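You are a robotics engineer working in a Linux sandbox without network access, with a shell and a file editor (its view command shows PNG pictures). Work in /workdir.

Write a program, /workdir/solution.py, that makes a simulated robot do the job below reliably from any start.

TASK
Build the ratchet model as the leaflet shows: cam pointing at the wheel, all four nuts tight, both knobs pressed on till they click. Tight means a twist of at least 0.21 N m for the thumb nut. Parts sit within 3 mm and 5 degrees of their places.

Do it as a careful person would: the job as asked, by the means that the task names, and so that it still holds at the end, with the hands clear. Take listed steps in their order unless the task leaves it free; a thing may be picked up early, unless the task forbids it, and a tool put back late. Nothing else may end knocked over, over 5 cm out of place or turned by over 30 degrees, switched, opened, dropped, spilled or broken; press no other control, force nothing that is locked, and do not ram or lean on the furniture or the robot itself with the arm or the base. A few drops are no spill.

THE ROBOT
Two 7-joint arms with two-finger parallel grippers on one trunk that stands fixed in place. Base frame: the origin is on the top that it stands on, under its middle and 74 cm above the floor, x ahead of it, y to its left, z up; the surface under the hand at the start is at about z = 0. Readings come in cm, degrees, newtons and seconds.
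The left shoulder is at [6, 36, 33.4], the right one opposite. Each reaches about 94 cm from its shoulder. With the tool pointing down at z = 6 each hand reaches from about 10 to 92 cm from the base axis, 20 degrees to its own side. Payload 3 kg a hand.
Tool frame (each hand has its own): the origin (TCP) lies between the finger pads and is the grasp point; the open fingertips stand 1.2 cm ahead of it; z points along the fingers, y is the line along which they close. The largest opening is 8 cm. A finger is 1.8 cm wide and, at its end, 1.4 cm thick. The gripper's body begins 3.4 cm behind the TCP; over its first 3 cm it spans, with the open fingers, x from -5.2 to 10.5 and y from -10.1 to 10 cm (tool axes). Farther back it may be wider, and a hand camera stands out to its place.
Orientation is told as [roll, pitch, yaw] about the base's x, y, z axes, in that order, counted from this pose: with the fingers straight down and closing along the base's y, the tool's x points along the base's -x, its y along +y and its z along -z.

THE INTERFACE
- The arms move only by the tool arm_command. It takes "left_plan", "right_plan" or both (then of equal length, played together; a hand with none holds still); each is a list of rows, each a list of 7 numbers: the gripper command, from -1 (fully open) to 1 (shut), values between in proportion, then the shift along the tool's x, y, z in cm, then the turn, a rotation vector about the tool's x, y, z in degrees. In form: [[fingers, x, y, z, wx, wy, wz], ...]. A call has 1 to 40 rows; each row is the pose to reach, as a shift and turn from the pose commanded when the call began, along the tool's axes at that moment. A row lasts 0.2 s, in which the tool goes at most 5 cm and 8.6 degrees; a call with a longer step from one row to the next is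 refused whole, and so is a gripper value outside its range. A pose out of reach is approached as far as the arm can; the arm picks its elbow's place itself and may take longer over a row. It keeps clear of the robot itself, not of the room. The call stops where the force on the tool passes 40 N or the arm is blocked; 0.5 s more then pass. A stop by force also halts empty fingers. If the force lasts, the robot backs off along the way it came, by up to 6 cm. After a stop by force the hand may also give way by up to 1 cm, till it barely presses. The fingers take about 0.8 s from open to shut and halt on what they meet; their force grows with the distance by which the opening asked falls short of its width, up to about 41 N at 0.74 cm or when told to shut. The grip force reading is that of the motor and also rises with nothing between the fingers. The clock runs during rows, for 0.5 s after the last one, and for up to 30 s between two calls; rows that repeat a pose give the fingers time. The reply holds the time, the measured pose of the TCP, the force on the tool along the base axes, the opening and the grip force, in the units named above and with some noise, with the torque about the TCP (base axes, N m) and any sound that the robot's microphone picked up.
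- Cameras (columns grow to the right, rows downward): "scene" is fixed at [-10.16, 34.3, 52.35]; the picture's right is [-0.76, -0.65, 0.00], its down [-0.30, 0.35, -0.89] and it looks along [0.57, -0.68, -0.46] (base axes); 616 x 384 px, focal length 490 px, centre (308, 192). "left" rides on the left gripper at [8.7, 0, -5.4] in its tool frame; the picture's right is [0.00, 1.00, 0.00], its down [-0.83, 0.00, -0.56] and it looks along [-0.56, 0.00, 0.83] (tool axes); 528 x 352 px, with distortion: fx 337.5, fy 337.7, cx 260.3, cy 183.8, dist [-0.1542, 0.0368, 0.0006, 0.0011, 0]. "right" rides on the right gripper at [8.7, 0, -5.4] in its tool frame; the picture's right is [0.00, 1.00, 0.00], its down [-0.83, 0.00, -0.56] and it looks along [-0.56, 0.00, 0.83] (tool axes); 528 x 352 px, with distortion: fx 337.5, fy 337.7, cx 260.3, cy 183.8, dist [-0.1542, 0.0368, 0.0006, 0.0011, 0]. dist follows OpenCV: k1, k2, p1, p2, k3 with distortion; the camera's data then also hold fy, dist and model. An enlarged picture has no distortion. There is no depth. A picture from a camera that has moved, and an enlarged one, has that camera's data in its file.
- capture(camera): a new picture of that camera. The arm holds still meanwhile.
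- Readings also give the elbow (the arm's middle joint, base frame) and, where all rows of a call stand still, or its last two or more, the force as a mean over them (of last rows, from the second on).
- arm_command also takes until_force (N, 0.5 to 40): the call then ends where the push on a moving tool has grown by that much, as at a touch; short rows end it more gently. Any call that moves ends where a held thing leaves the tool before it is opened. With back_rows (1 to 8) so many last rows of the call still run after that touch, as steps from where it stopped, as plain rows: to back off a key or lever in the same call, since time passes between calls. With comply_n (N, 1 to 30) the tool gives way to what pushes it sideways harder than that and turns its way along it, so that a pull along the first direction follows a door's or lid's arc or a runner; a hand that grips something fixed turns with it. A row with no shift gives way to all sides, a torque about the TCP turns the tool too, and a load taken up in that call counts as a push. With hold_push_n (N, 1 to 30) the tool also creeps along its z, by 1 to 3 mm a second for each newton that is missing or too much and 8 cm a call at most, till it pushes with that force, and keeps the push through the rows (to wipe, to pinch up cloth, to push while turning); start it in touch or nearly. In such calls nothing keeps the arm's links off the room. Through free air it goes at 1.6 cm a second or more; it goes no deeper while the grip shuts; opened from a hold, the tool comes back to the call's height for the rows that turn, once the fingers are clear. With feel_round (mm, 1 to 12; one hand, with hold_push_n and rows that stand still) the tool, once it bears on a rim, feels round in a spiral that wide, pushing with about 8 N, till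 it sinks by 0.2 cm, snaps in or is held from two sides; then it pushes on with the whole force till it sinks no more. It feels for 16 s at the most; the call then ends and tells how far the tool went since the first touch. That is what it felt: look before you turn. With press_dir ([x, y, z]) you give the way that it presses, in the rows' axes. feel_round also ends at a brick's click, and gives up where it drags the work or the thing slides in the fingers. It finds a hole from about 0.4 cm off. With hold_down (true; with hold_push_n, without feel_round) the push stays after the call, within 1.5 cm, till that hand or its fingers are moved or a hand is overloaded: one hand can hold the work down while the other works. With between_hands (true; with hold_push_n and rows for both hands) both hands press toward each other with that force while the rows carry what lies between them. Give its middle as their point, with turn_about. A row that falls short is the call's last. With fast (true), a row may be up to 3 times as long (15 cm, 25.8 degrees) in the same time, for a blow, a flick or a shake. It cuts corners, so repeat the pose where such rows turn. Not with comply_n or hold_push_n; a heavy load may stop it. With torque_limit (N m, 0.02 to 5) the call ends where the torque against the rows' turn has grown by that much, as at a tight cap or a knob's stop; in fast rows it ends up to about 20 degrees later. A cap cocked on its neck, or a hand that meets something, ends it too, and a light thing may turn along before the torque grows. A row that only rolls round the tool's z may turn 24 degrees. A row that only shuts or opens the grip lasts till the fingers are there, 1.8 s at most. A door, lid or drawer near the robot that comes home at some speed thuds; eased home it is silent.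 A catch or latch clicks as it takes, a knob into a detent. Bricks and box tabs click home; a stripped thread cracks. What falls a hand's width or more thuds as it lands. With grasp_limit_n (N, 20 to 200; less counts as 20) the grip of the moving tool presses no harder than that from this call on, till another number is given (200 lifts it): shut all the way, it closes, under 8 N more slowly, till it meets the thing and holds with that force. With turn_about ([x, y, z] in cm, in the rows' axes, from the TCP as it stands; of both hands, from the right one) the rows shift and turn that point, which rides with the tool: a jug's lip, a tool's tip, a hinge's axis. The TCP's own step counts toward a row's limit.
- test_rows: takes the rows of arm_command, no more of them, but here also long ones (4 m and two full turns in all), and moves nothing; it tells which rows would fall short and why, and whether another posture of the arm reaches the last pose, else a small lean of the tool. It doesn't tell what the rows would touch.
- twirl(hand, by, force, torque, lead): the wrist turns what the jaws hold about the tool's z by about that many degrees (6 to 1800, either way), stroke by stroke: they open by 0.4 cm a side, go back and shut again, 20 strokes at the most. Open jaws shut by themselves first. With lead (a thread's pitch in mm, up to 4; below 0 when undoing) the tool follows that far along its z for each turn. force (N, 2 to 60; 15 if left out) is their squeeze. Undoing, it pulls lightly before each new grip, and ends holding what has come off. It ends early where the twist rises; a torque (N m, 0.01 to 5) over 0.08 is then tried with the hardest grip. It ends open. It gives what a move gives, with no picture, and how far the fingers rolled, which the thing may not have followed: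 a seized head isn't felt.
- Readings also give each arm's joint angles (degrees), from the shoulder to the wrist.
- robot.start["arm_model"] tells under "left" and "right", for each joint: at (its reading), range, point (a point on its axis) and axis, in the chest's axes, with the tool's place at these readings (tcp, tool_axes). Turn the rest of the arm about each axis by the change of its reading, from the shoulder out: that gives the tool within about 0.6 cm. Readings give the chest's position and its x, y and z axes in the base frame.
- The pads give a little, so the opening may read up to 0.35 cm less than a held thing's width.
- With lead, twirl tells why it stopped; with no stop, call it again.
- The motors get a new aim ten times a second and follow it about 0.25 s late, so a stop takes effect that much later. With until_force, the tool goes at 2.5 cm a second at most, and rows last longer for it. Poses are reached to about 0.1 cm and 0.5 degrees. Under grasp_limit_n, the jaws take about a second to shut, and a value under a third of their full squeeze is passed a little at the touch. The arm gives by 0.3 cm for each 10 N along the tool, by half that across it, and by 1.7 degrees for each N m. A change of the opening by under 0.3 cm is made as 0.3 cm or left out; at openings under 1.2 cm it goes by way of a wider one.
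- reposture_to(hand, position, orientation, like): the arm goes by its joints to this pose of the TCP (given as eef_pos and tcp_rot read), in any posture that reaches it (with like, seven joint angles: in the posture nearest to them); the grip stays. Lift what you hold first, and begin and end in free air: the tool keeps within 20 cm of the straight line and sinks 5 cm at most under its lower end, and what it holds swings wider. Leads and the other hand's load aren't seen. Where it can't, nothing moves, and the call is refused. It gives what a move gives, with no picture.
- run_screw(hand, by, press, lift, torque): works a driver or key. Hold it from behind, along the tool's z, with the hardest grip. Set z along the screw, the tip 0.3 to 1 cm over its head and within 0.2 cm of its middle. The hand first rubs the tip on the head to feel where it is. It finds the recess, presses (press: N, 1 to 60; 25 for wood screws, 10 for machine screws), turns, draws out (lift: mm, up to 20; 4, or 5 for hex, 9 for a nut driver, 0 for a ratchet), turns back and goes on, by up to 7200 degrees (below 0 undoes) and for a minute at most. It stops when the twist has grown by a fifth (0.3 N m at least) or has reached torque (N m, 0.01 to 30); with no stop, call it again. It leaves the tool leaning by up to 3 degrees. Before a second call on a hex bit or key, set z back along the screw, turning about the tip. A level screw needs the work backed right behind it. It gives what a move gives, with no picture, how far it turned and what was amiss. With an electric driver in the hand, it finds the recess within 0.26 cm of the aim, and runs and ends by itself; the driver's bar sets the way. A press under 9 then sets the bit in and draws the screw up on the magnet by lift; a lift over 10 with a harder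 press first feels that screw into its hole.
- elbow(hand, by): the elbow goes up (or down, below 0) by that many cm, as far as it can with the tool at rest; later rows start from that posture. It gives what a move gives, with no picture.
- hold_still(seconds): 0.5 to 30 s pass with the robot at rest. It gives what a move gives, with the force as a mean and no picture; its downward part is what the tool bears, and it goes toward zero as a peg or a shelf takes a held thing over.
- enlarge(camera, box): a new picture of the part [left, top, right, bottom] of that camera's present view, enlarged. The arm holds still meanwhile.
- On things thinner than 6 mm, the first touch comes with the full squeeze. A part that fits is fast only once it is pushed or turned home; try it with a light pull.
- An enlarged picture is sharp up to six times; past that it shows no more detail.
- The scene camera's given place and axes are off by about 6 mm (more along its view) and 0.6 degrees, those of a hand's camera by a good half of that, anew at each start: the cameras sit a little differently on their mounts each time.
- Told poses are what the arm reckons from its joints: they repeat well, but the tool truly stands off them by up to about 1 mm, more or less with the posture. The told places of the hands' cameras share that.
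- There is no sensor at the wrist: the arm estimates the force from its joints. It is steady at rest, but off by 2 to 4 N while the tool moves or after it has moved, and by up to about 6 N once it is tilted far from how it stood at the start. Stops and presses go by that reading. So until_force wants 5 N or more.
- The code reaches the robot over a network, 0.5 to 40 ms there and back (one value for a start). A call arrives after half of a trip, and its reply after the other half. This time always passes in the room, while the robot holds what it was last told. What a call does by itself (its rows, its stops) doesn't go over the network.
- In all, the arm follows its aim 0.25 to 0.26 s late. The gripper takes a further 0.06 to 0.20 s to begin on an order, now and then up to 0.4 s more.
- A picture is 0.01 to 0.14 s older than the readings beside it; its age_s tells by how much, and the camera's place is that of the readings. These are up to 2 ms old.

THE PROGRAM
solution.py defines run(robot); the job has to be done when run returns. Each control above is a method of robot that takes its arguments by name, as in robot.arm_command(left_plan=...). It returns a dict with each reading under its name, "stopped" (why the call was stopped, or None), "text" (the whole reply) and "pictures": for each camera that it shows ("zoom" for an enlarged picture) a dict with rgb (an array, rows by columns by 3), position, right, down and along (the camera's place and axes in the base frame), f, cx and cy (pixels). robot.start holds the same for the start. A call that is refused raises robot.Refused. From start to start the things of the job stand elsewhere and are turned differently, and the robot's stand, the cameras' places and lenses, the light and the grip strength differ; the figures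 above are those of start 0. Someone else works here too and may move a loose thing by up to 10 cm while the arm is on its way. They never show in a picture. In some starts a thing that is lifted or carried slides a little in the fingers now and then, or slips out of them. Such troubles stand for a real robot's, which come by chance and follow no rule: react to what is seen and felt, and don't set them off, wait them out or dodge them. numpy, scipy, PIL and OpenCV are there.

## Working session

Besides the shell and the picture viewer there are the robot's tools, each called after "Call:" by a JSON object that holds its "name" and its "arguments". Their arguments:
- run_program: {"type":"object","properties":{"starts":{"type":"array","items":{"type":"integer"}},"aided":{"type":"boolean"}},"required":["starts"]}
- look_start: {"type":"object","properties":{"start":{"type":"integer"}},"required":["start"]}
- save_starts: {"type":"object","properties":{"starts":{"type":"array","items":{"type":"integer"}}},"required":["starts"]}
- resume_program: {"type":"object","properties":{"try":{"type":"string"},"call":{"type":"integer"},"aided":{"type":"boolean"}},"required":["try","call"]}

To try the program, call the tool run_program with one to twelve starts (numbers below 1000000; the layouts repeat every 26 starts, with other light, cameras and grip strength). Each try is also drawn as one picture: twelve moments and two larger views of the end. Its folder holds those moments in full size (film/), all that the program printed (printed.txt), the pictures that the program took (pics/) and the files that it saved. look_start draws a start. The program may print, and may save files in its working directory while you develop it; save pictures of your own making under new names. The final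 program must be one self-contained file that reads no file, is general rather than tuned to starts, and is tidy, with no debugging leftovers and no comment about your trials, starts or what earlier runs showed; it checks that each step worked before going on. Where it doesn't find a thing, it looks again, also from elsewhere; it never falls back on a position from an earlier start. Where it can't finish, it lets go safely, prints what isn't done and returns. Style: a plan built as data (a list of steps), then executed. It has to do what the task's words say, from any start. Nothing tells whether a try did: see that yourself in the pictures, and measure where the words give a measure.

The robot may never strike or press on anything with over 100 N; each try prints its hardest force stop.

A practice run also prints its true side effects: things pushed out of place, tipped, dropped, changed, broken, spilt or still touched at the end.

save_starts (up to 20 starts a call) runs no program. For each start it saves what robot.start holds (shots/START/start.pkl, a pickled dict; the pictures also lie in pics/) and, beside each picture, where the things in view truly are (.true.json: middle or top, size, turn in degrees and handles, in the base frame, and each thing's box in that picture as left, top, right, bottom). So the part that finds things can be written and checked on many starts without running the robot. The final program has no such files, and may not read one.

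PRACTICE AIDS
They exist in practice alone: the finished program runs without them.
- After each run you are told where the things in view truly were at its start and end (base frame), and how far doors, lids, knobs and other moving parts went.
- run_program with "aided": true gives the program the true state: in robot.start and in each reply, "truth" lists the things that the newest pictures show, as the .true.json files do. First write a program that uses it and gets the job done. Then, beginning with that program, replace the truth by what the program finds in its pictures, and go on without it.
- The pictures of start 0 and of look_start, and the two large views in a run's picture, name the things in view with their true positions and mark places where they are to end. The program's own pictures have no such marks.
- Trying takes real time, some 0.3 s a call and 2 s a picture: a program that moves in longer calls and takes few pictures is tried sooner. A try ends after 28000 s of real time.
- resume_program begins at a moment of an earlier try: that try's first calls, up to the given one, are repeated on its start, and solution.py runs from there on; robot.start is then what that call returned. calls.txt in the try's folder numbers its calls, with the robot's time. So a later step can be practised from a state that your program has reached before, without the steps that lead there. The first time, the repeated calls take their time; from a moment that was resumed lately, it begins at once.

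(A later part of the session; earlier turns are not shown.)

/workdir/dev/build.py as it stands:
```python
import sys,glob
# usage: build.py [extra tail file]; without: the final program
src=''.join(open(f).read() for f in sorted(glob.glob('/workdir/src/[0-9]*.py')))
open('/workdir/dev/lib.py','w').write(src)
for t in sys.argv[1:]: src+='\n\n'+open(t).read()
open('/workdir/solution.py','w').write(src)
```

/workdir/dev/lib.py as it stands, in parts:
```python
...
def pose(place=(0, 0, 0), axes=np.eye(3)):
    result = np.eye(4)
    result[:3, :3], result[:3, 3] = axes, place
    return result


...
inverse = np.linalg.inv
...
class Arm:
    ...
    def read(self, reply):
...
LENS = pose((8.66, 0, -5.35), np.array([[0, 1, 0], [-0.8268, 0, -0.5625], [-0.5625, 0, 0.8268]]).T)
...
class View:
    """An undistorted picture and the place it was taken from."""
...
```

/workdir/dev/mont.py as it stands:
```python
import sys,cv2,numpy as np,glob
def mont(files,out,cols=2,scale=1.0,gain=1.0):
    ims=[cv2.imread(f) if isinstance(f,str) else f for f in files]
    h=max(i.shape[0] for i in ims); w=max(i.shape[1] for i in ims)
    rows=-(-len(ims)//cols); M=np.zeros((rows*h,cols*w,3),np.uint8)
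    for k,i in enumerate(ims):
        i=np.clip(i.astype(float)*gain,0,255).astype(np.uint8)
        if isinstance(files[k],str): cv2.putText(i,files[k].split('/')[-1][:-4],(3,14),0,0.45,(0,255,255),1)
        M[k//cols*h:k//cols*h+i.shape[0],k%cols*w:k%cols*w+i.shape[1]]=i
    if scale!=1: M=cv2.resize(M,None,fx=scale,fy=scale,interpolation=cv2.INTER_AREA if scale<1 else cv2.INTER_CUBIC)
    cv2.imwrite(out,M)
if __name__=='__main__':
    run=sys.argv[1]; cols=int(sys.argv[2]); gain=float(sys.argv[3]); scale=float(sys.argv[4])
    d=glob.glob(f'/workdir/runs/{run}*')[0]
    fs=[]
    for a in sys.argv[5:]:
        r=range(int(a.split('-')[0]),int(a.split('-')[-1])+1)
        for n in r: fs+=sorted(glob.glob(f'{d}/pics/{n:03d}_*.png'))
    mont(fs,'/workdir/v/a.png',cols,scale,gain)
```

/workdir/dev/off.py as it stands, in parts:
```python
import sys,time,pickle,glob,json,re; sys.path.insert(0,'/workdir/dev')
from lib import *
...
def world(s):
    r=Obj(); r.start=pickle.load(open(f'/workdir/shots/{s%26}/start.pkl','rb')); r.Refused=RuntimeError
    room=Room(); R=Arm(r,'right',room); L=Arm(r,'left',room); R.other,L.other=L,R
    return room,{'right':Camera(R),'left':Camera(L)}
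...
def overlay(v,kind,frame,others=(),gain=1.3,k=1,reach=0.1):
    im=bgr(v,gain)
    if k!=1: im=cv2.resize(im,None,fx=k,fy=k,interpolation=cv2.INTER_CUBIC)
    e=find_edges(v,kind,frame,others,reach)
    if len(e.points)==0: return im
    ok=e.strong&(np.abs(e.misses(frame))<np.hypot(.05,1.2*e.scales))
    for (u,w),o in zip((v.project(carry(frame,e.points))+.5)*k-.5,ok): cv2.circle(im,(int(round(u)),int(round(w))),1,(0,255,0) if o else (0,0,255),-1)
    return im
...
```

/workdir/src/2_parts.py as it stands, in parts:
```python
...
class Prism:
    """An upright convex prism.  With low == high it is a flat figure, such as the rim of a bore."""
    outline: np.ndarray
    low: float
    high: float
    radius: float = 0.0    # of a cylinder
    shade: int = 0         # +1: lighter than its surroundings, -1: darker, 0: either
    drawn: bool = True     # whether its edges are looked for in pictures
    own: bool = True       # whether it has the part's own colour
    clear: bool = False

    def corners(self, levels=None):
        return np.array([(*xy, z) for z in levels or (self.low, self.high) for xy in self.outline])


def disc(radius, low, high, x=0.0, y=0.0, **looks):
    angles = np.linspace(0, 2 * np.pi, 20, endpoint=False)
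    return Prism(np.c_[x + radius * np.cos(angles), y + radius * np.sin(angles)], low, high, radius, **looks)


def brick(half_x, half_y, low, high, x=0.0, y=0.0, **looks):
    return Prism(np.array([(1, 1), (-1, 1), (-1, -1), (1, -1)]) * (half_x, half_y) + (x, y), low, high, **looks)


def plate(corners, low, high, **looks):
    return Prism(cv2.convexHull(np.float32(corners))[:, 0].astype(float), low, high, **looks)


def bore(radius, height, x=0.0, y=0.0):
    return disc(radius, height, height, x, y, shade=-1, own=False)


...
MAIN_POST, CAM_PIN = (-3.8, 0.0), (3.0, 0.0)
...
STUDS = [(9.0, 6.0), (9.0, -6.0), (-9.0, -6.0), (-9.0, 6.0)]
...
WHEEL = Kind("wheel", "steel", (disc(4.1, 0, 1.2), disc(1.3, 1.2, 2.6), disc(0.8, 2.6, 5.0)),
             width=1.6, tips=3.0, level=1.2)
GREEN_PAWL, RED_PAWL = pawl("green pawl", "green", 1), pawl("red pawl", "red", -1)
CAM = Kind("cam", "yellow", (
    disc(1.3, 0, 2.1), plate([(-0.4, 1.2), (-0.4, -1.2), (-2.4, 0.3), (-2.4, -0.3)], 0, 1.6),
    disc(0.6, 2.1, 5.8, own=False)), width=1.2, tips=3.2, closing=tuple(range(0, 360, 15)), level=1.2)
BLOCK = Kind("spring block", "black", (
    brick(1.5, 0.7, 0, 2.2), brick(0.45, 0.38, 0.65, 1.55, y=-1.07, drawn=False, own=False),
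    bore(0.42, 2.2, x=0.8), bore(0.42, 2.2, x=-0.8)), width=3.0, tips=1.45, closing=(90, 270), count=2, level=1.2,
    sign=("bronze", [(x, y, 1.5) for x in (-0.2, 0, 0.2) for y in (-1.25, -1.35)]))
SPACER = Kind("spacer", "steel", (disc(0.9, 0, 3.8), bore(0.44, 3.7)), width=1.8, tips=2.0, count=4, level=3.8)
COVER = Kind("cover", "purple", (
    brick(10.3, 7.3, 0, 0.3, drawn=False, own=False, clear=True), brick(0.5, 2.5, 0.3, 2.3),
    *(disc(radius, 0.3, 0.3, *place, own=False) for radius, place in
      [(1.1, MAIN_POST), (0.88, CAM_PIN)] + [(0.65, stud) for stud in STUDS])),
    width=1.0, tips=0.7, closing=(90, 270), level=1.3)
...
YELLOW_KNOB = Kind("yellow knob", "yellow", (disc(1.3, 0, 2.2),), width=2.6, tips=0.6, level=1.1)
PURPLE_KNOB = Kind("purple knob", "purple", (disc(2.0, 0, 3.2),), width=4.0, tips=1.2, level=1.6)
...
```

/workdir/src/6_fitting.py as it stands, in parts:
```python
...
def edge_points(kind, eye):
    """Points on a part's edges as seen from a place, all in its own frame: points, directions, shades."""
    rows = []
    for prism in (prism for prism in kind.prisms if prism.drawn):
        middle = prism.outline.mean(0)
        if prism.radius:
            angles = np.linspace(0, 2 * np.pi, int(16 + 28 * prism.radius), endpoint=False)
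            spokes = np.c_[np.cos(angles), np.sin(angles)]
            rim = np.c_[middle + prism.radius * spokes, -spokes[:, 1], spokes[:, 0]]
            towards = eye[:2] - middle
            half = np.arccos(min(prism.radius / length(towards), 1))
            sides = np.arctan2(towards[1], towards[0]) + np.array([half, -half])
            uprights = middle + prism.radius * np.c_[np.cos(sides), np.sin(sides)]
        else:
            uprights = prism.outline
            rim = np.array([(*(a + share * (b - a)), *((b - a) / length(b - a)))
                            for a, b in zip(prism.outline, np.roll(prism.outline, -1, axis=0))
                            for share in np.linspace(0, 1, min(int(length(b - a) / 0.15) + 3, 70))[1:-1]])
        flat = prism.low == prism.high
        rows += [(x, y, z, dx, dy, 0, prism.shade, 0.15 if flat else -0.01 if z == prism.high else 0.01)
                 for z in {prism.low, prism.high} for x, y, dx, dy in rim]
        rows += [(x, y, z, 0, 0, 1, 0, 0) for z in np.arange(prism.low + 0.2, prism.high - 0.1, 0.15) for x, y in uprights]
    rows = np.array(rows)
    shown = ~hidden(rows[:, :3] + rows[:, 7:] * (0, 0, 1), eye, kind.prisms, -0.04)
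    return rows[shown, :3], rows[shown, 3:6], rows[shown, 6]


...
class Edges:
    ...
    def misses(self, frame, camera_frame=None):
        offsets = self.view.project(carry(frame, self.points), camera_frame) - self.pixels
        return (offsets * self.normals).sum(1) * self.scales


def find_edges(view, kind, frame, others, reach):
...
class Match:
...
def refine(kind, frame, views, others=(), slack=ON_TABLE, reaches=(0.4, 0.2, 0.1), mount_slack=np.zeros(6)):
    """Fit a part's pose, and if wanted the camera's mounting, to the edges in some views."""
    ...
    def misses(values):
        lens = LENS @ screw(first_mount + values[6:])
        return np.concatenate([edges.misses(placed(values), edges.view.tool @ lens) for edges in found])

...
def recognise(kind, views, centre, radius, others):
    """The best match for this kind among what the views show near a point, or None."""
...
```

View /workdir/v/a.png

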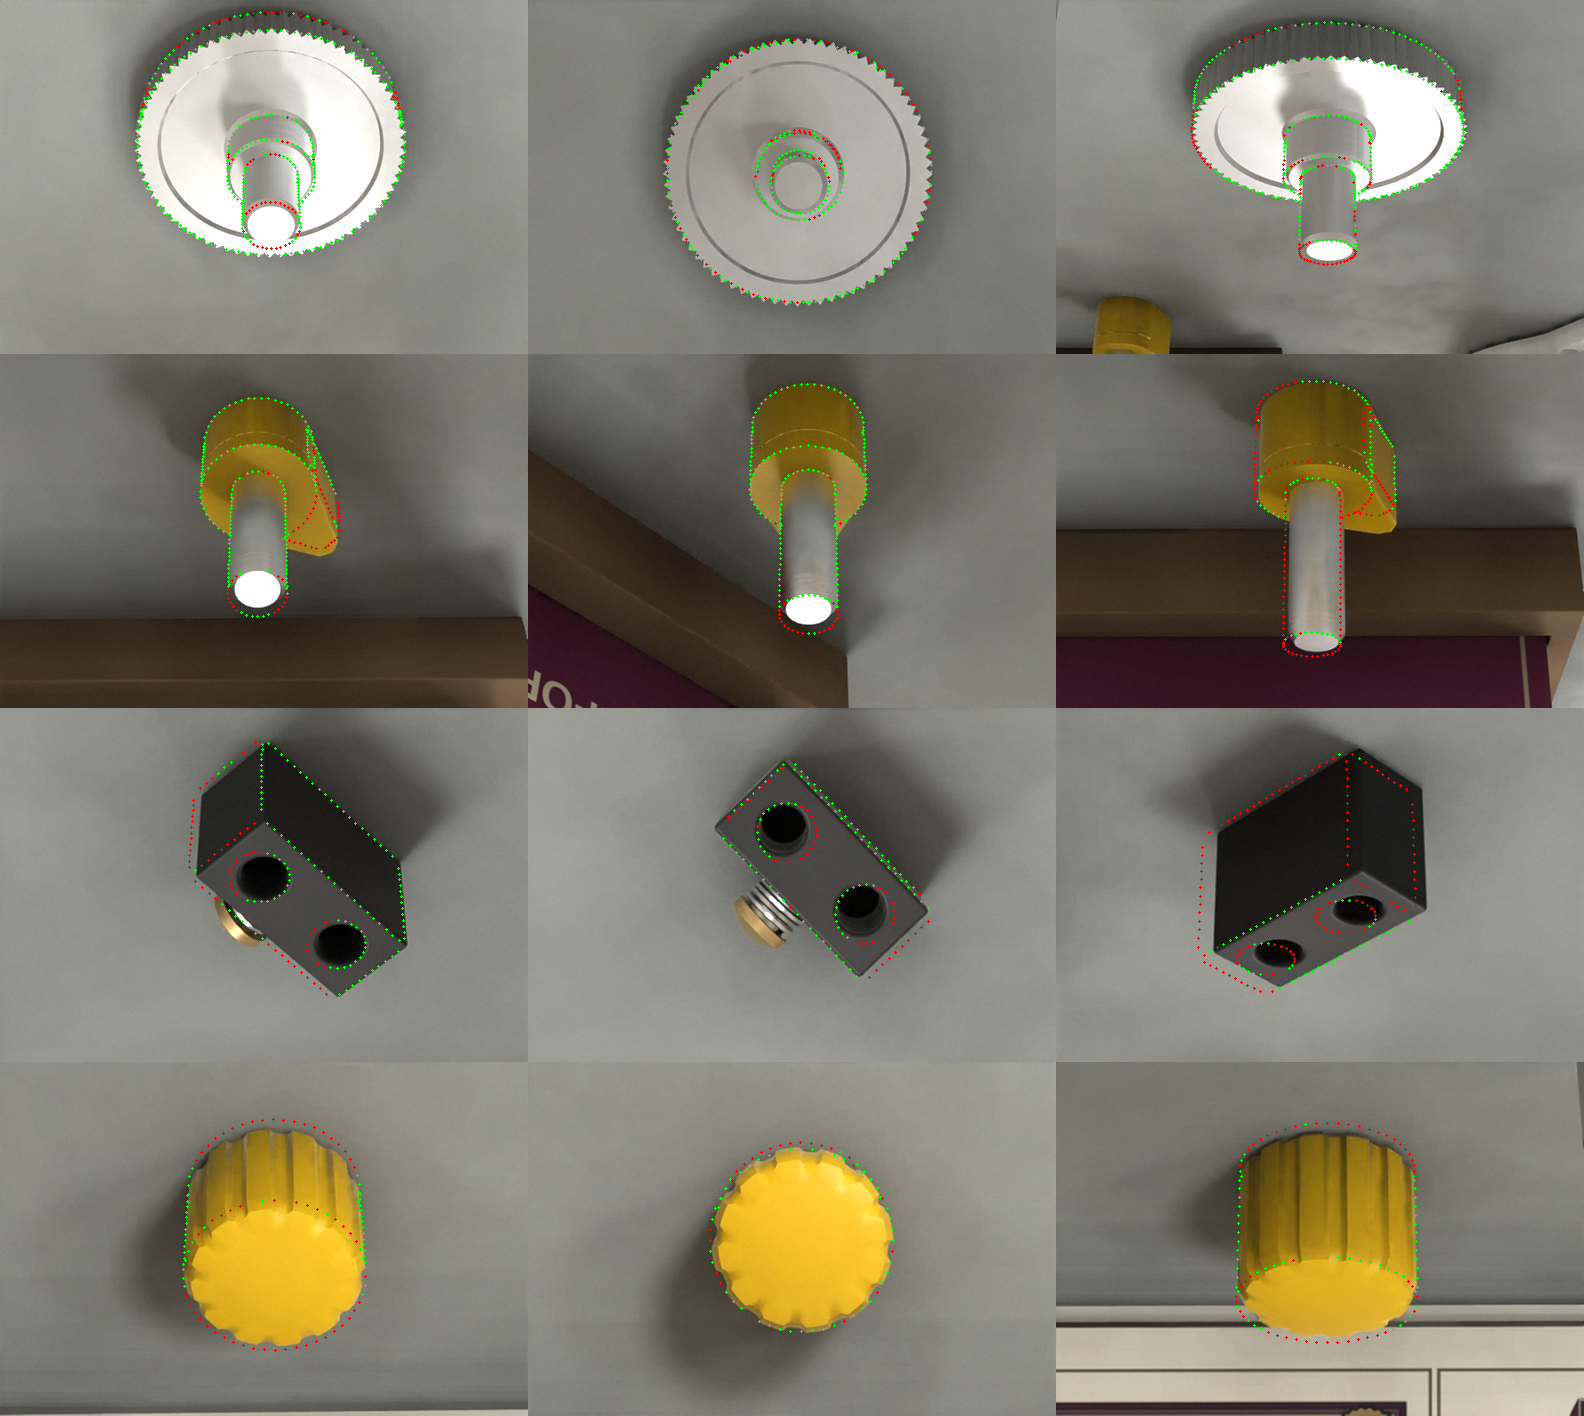

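```bash
cd /workdir && python3 - <<'E'
s=open('src/2_parts.py').read()
s=s.replace("    shade: int = 0 ","    chamfer: float = 0.0   # round a cylinder's top\n    shade: int = 0 ")
open('src/2_parts.py','w').write(s)
s=open('src/6_fitting.py').read()
s=s.replace('''        rows += [(x, y, z, dx, dy, 0, prism.shade, 0.15 if flat else -0.01 if z == prism.high else 0.01)
                 for z in {prism.low, prism.high} for x, y, dx, dy in rim]
''','''        rows += [(x, y, prism.low, dx, dy, 0, prism.shade, 0.15 if flat else 0.01) for x, y, dx, dy in rim]
        rows += [(x - dy * prism.chamfer, y + dx * prism.chamfer, prism.high, dx, dy, 0, 0, 0.01 if prism.chamfer else -0.01)
                 for x, y, dx, dy in rim if not flat]
''')
open('src/6_fitting.py','w').write(s)
E
python3 dev/build.py; cat > dev/shape.py <<'E'
import sys; sys.path.insert(0,'/workdir/dev')
from off import *
from dataclasses import replace
def shapefit(kind,make,p,vs,frames,fixed=(),its=3,slack=(.3,.3,.15,0,0,2)):
    p=np.array(p,float); frames=list(frames)
    def score(p):
        k=replace(kind,prisms=make(*p)); out=[]
        for v,f in zip(vs,frames):
            e=find_edges(v,k,f,[],.12); out.append((e.strong*np.exp(-(e.misses(f)/.04)**2)).mean())
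        return np.mean(out)
    for it in range(its):
        k=replace(kind,prisms=make(*p)); ms=[refine(k,f,[v],slack=slack,reaches=(.25,.12,.08)) for v,f in zip(vs,frames)]; frames=[m.frame for m in ms]
        for i in range(len(p)):
            if i in fixed: continue
            ds=np.array([-2,-1,0,1,2])*(.04,.02,.01,.01)[it]; sc=[score(p+d*np.eye(len(p))[i]) for d in ds]; p[i]+=ds[np.argmax(sc)]
    print(kind.name,p,'score %.2f'%score(p),'sup',np.array([m.support for m in ms]),'z',np.array([f[2,3] for f in frames]))
    return replace(kind,prisms=make(*p)),frames
E
cat > dev/t.py <<'E'
import sys; sys.path.insert(0,'/workdir/dev')
from shape import *
room,cams=world(7); C=cams['right']; C.mount=np.load('dev/cal007.npy')[:6]; C.tint=np.array([.02,.0])
L=pickle.load(open('runs/009_start7/log.pkl','rb'))
def V(l):
    p=l['pic']; v=View.__new__(View); v.camera=C; v.opening=8; v.rgb=p['rgb']; v.size=np.array(v.rgb.shape[1::-1]); v.focal=p['f']; v.middle=np.array([p['cx'],p['cy']])-.5
    v.tool=pose(np.array(p['position'])+(0,0,.13),Rotation.from_matrix(np.stack([p['right'],p['down'],p['along']],1)).as_matrix())@inverse(LENS); v.__dict__['unblocked']=np.ones(v.size[::-1],'f4'); return v
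ims=[]
J=[('wheelz',WHEEL,lambda R,h,r2,h2,r3,h3,c,g:(disc(R,0,h),disc(r2,h,h2),disc(r3,h2,h3,chamfer=c),disc(g,h,h)),[4.1,1.2,1.3,2.6,.8,5,.12,3.45],()),
('camz',CAM,lambda R,h,a,b,n,w,r,H,c:(disc(R,0,h),plate([(-a,b),(-a,-b),(-n,w),(-n,-w)],0,h),disc(r,h,H,chamfer=c,own=False)),[1.3,2.1,.4,1.2,2.4,.25,.6,5.8,.12],(2,)),
('blockz',BLOCK,lambda a,b,h,r,d:(brick(a,b,0,h),BLOCK.prisms[1],bore(r,h-d,x=.8),bore(r,h-d,x=-.8)),[1.5,.7,2.2,.38,0.02],()),
('yknobz',YELLOW_KNOB,lambda r,h,c:(disc(r,0,h,chamfer=c),),[1.27,2.2,.05],(1,)),
('pknobz',PURPLE_KNOB,lambda r,h,c:(disc(r,0,h,chamfer=c),),[2,3.2,.05],(1,)),
('greenz',GREEN_PAWL,lambda R,h,w0,l,w1,t,ty,r,d:(disc(R,0,h),plate([(-.6,w0),(-.6,-w0),(-l,w1),(-l,-w1),(-t,ty)],0,h),bore(r,h-d)),[1,2.2,.8,5,.57,5.35,.15,.48,.05],()),
('redz',RED_PAWL,lambda R,h,w0,l,w1,t,ty,r,d:(disc(R,0,h),plate([(-.6,w0),(-.6,-w0),(-l,w1),(-l,-w1),(-t,ty)],0,h),bore(r,h-d)),[1,2.2,.8,5,.57,5.35,-.15,.48,.05],()),
('spacerz',SPACER,lambda R,h,c,r,d:(disc(R,0,h,chamfer=c),bore(r,h-d)),[.9,3.8,.03,.44,.1],(1,)),
('coverz',COVER,lambda a,b,h,t,r1,r2,r3:(COVER.prisms[0],brick(a,b,t,h),*(disc(r,t,t,*pl,own=False) for r,pl in [(r1,MAIN_POST),(r2,CAM_PIN)]+[(r3,s) for s in STUDS])),[.5,2.5,2.3,.3,1.1,.88,.65],())]
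for tag,kind,make,p,fixed in J:
    ls=[l for l in L if l['tag']==tag]; vs=[V(l) for l in ls]
    m=recognise(kind,vs[:1],np.array(ls[0]['Q'],float),3,[])
    k,fr=shapefit(kind,make,p,vs,[m.frame]*len(vs),fixed)
    ims.append(overlay(vs[0],k,fr[0]))
mont(ims,'v/a.png',3)
E
time python3 dev/t.py
```

```text
wheel [4.08 1.19 1.3  2.49 0.8  4.96 0.16 3.47] score 0.70 sup [0.88 0.88 0.88 0.84] z [-0.06  0.16 -0.02 -0.  ]
cam [1.3  2.14 0.4  1.26 2.33 0.27 0.6  5.76 0.14] score 0.90 sup [0.98 1.   0.97] z [-0.2  -0.19 -0.1 ]
spring block [ 1.5   0.68  2.2   0.37 -0.01] score 0.88 sup [0.99 0.99 0.99 0.99 1.  ] z [-0.44 -0.33 -0.15 -0.22 -0.33]
yellow knob [1.27 2.2  0.09] score 0.70 sup [0.82 0.89 0.93 0.81] z [ 0.18  0.25 -0.24 -0.18]
purple knob [2.   3.2  0.07] score 0.60 sup [0.72 0.76 0.73 0.76] z [-0.58 -0.25 -0.52 -0.42]
green pawl [0.99 2.17 0.8  5.01 0.58 5.38 0.13 0.45 0.06] score 0.83 sup [0.99 0.99 0.94] z [-0.22 -0.28 -0.2 ]
red pawl [ 0.98  2.19  0.8   5.01  0.57  5.4  -0.16  0.42  0.05] score 0.87 sup [0.99 0.98 0.97] z [-0.24 -0.09 -0.13]
spacer [0.9  3.8  0.04 0.45 0.08] score 0.78 sup [0.84 1.   0.93 0.71] z [-0.48 -0.31 -0.47 -0.26]
cover [0.48 2.45 2.16 0.34 1.05 0.85 0.61] score 0.53 sup [0.9  0.91 0.66 0.84] z [0.13 0.07 0.08 0.17]
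real	0m18.296s
user	0m18.273s
sys	0m0.114s
```

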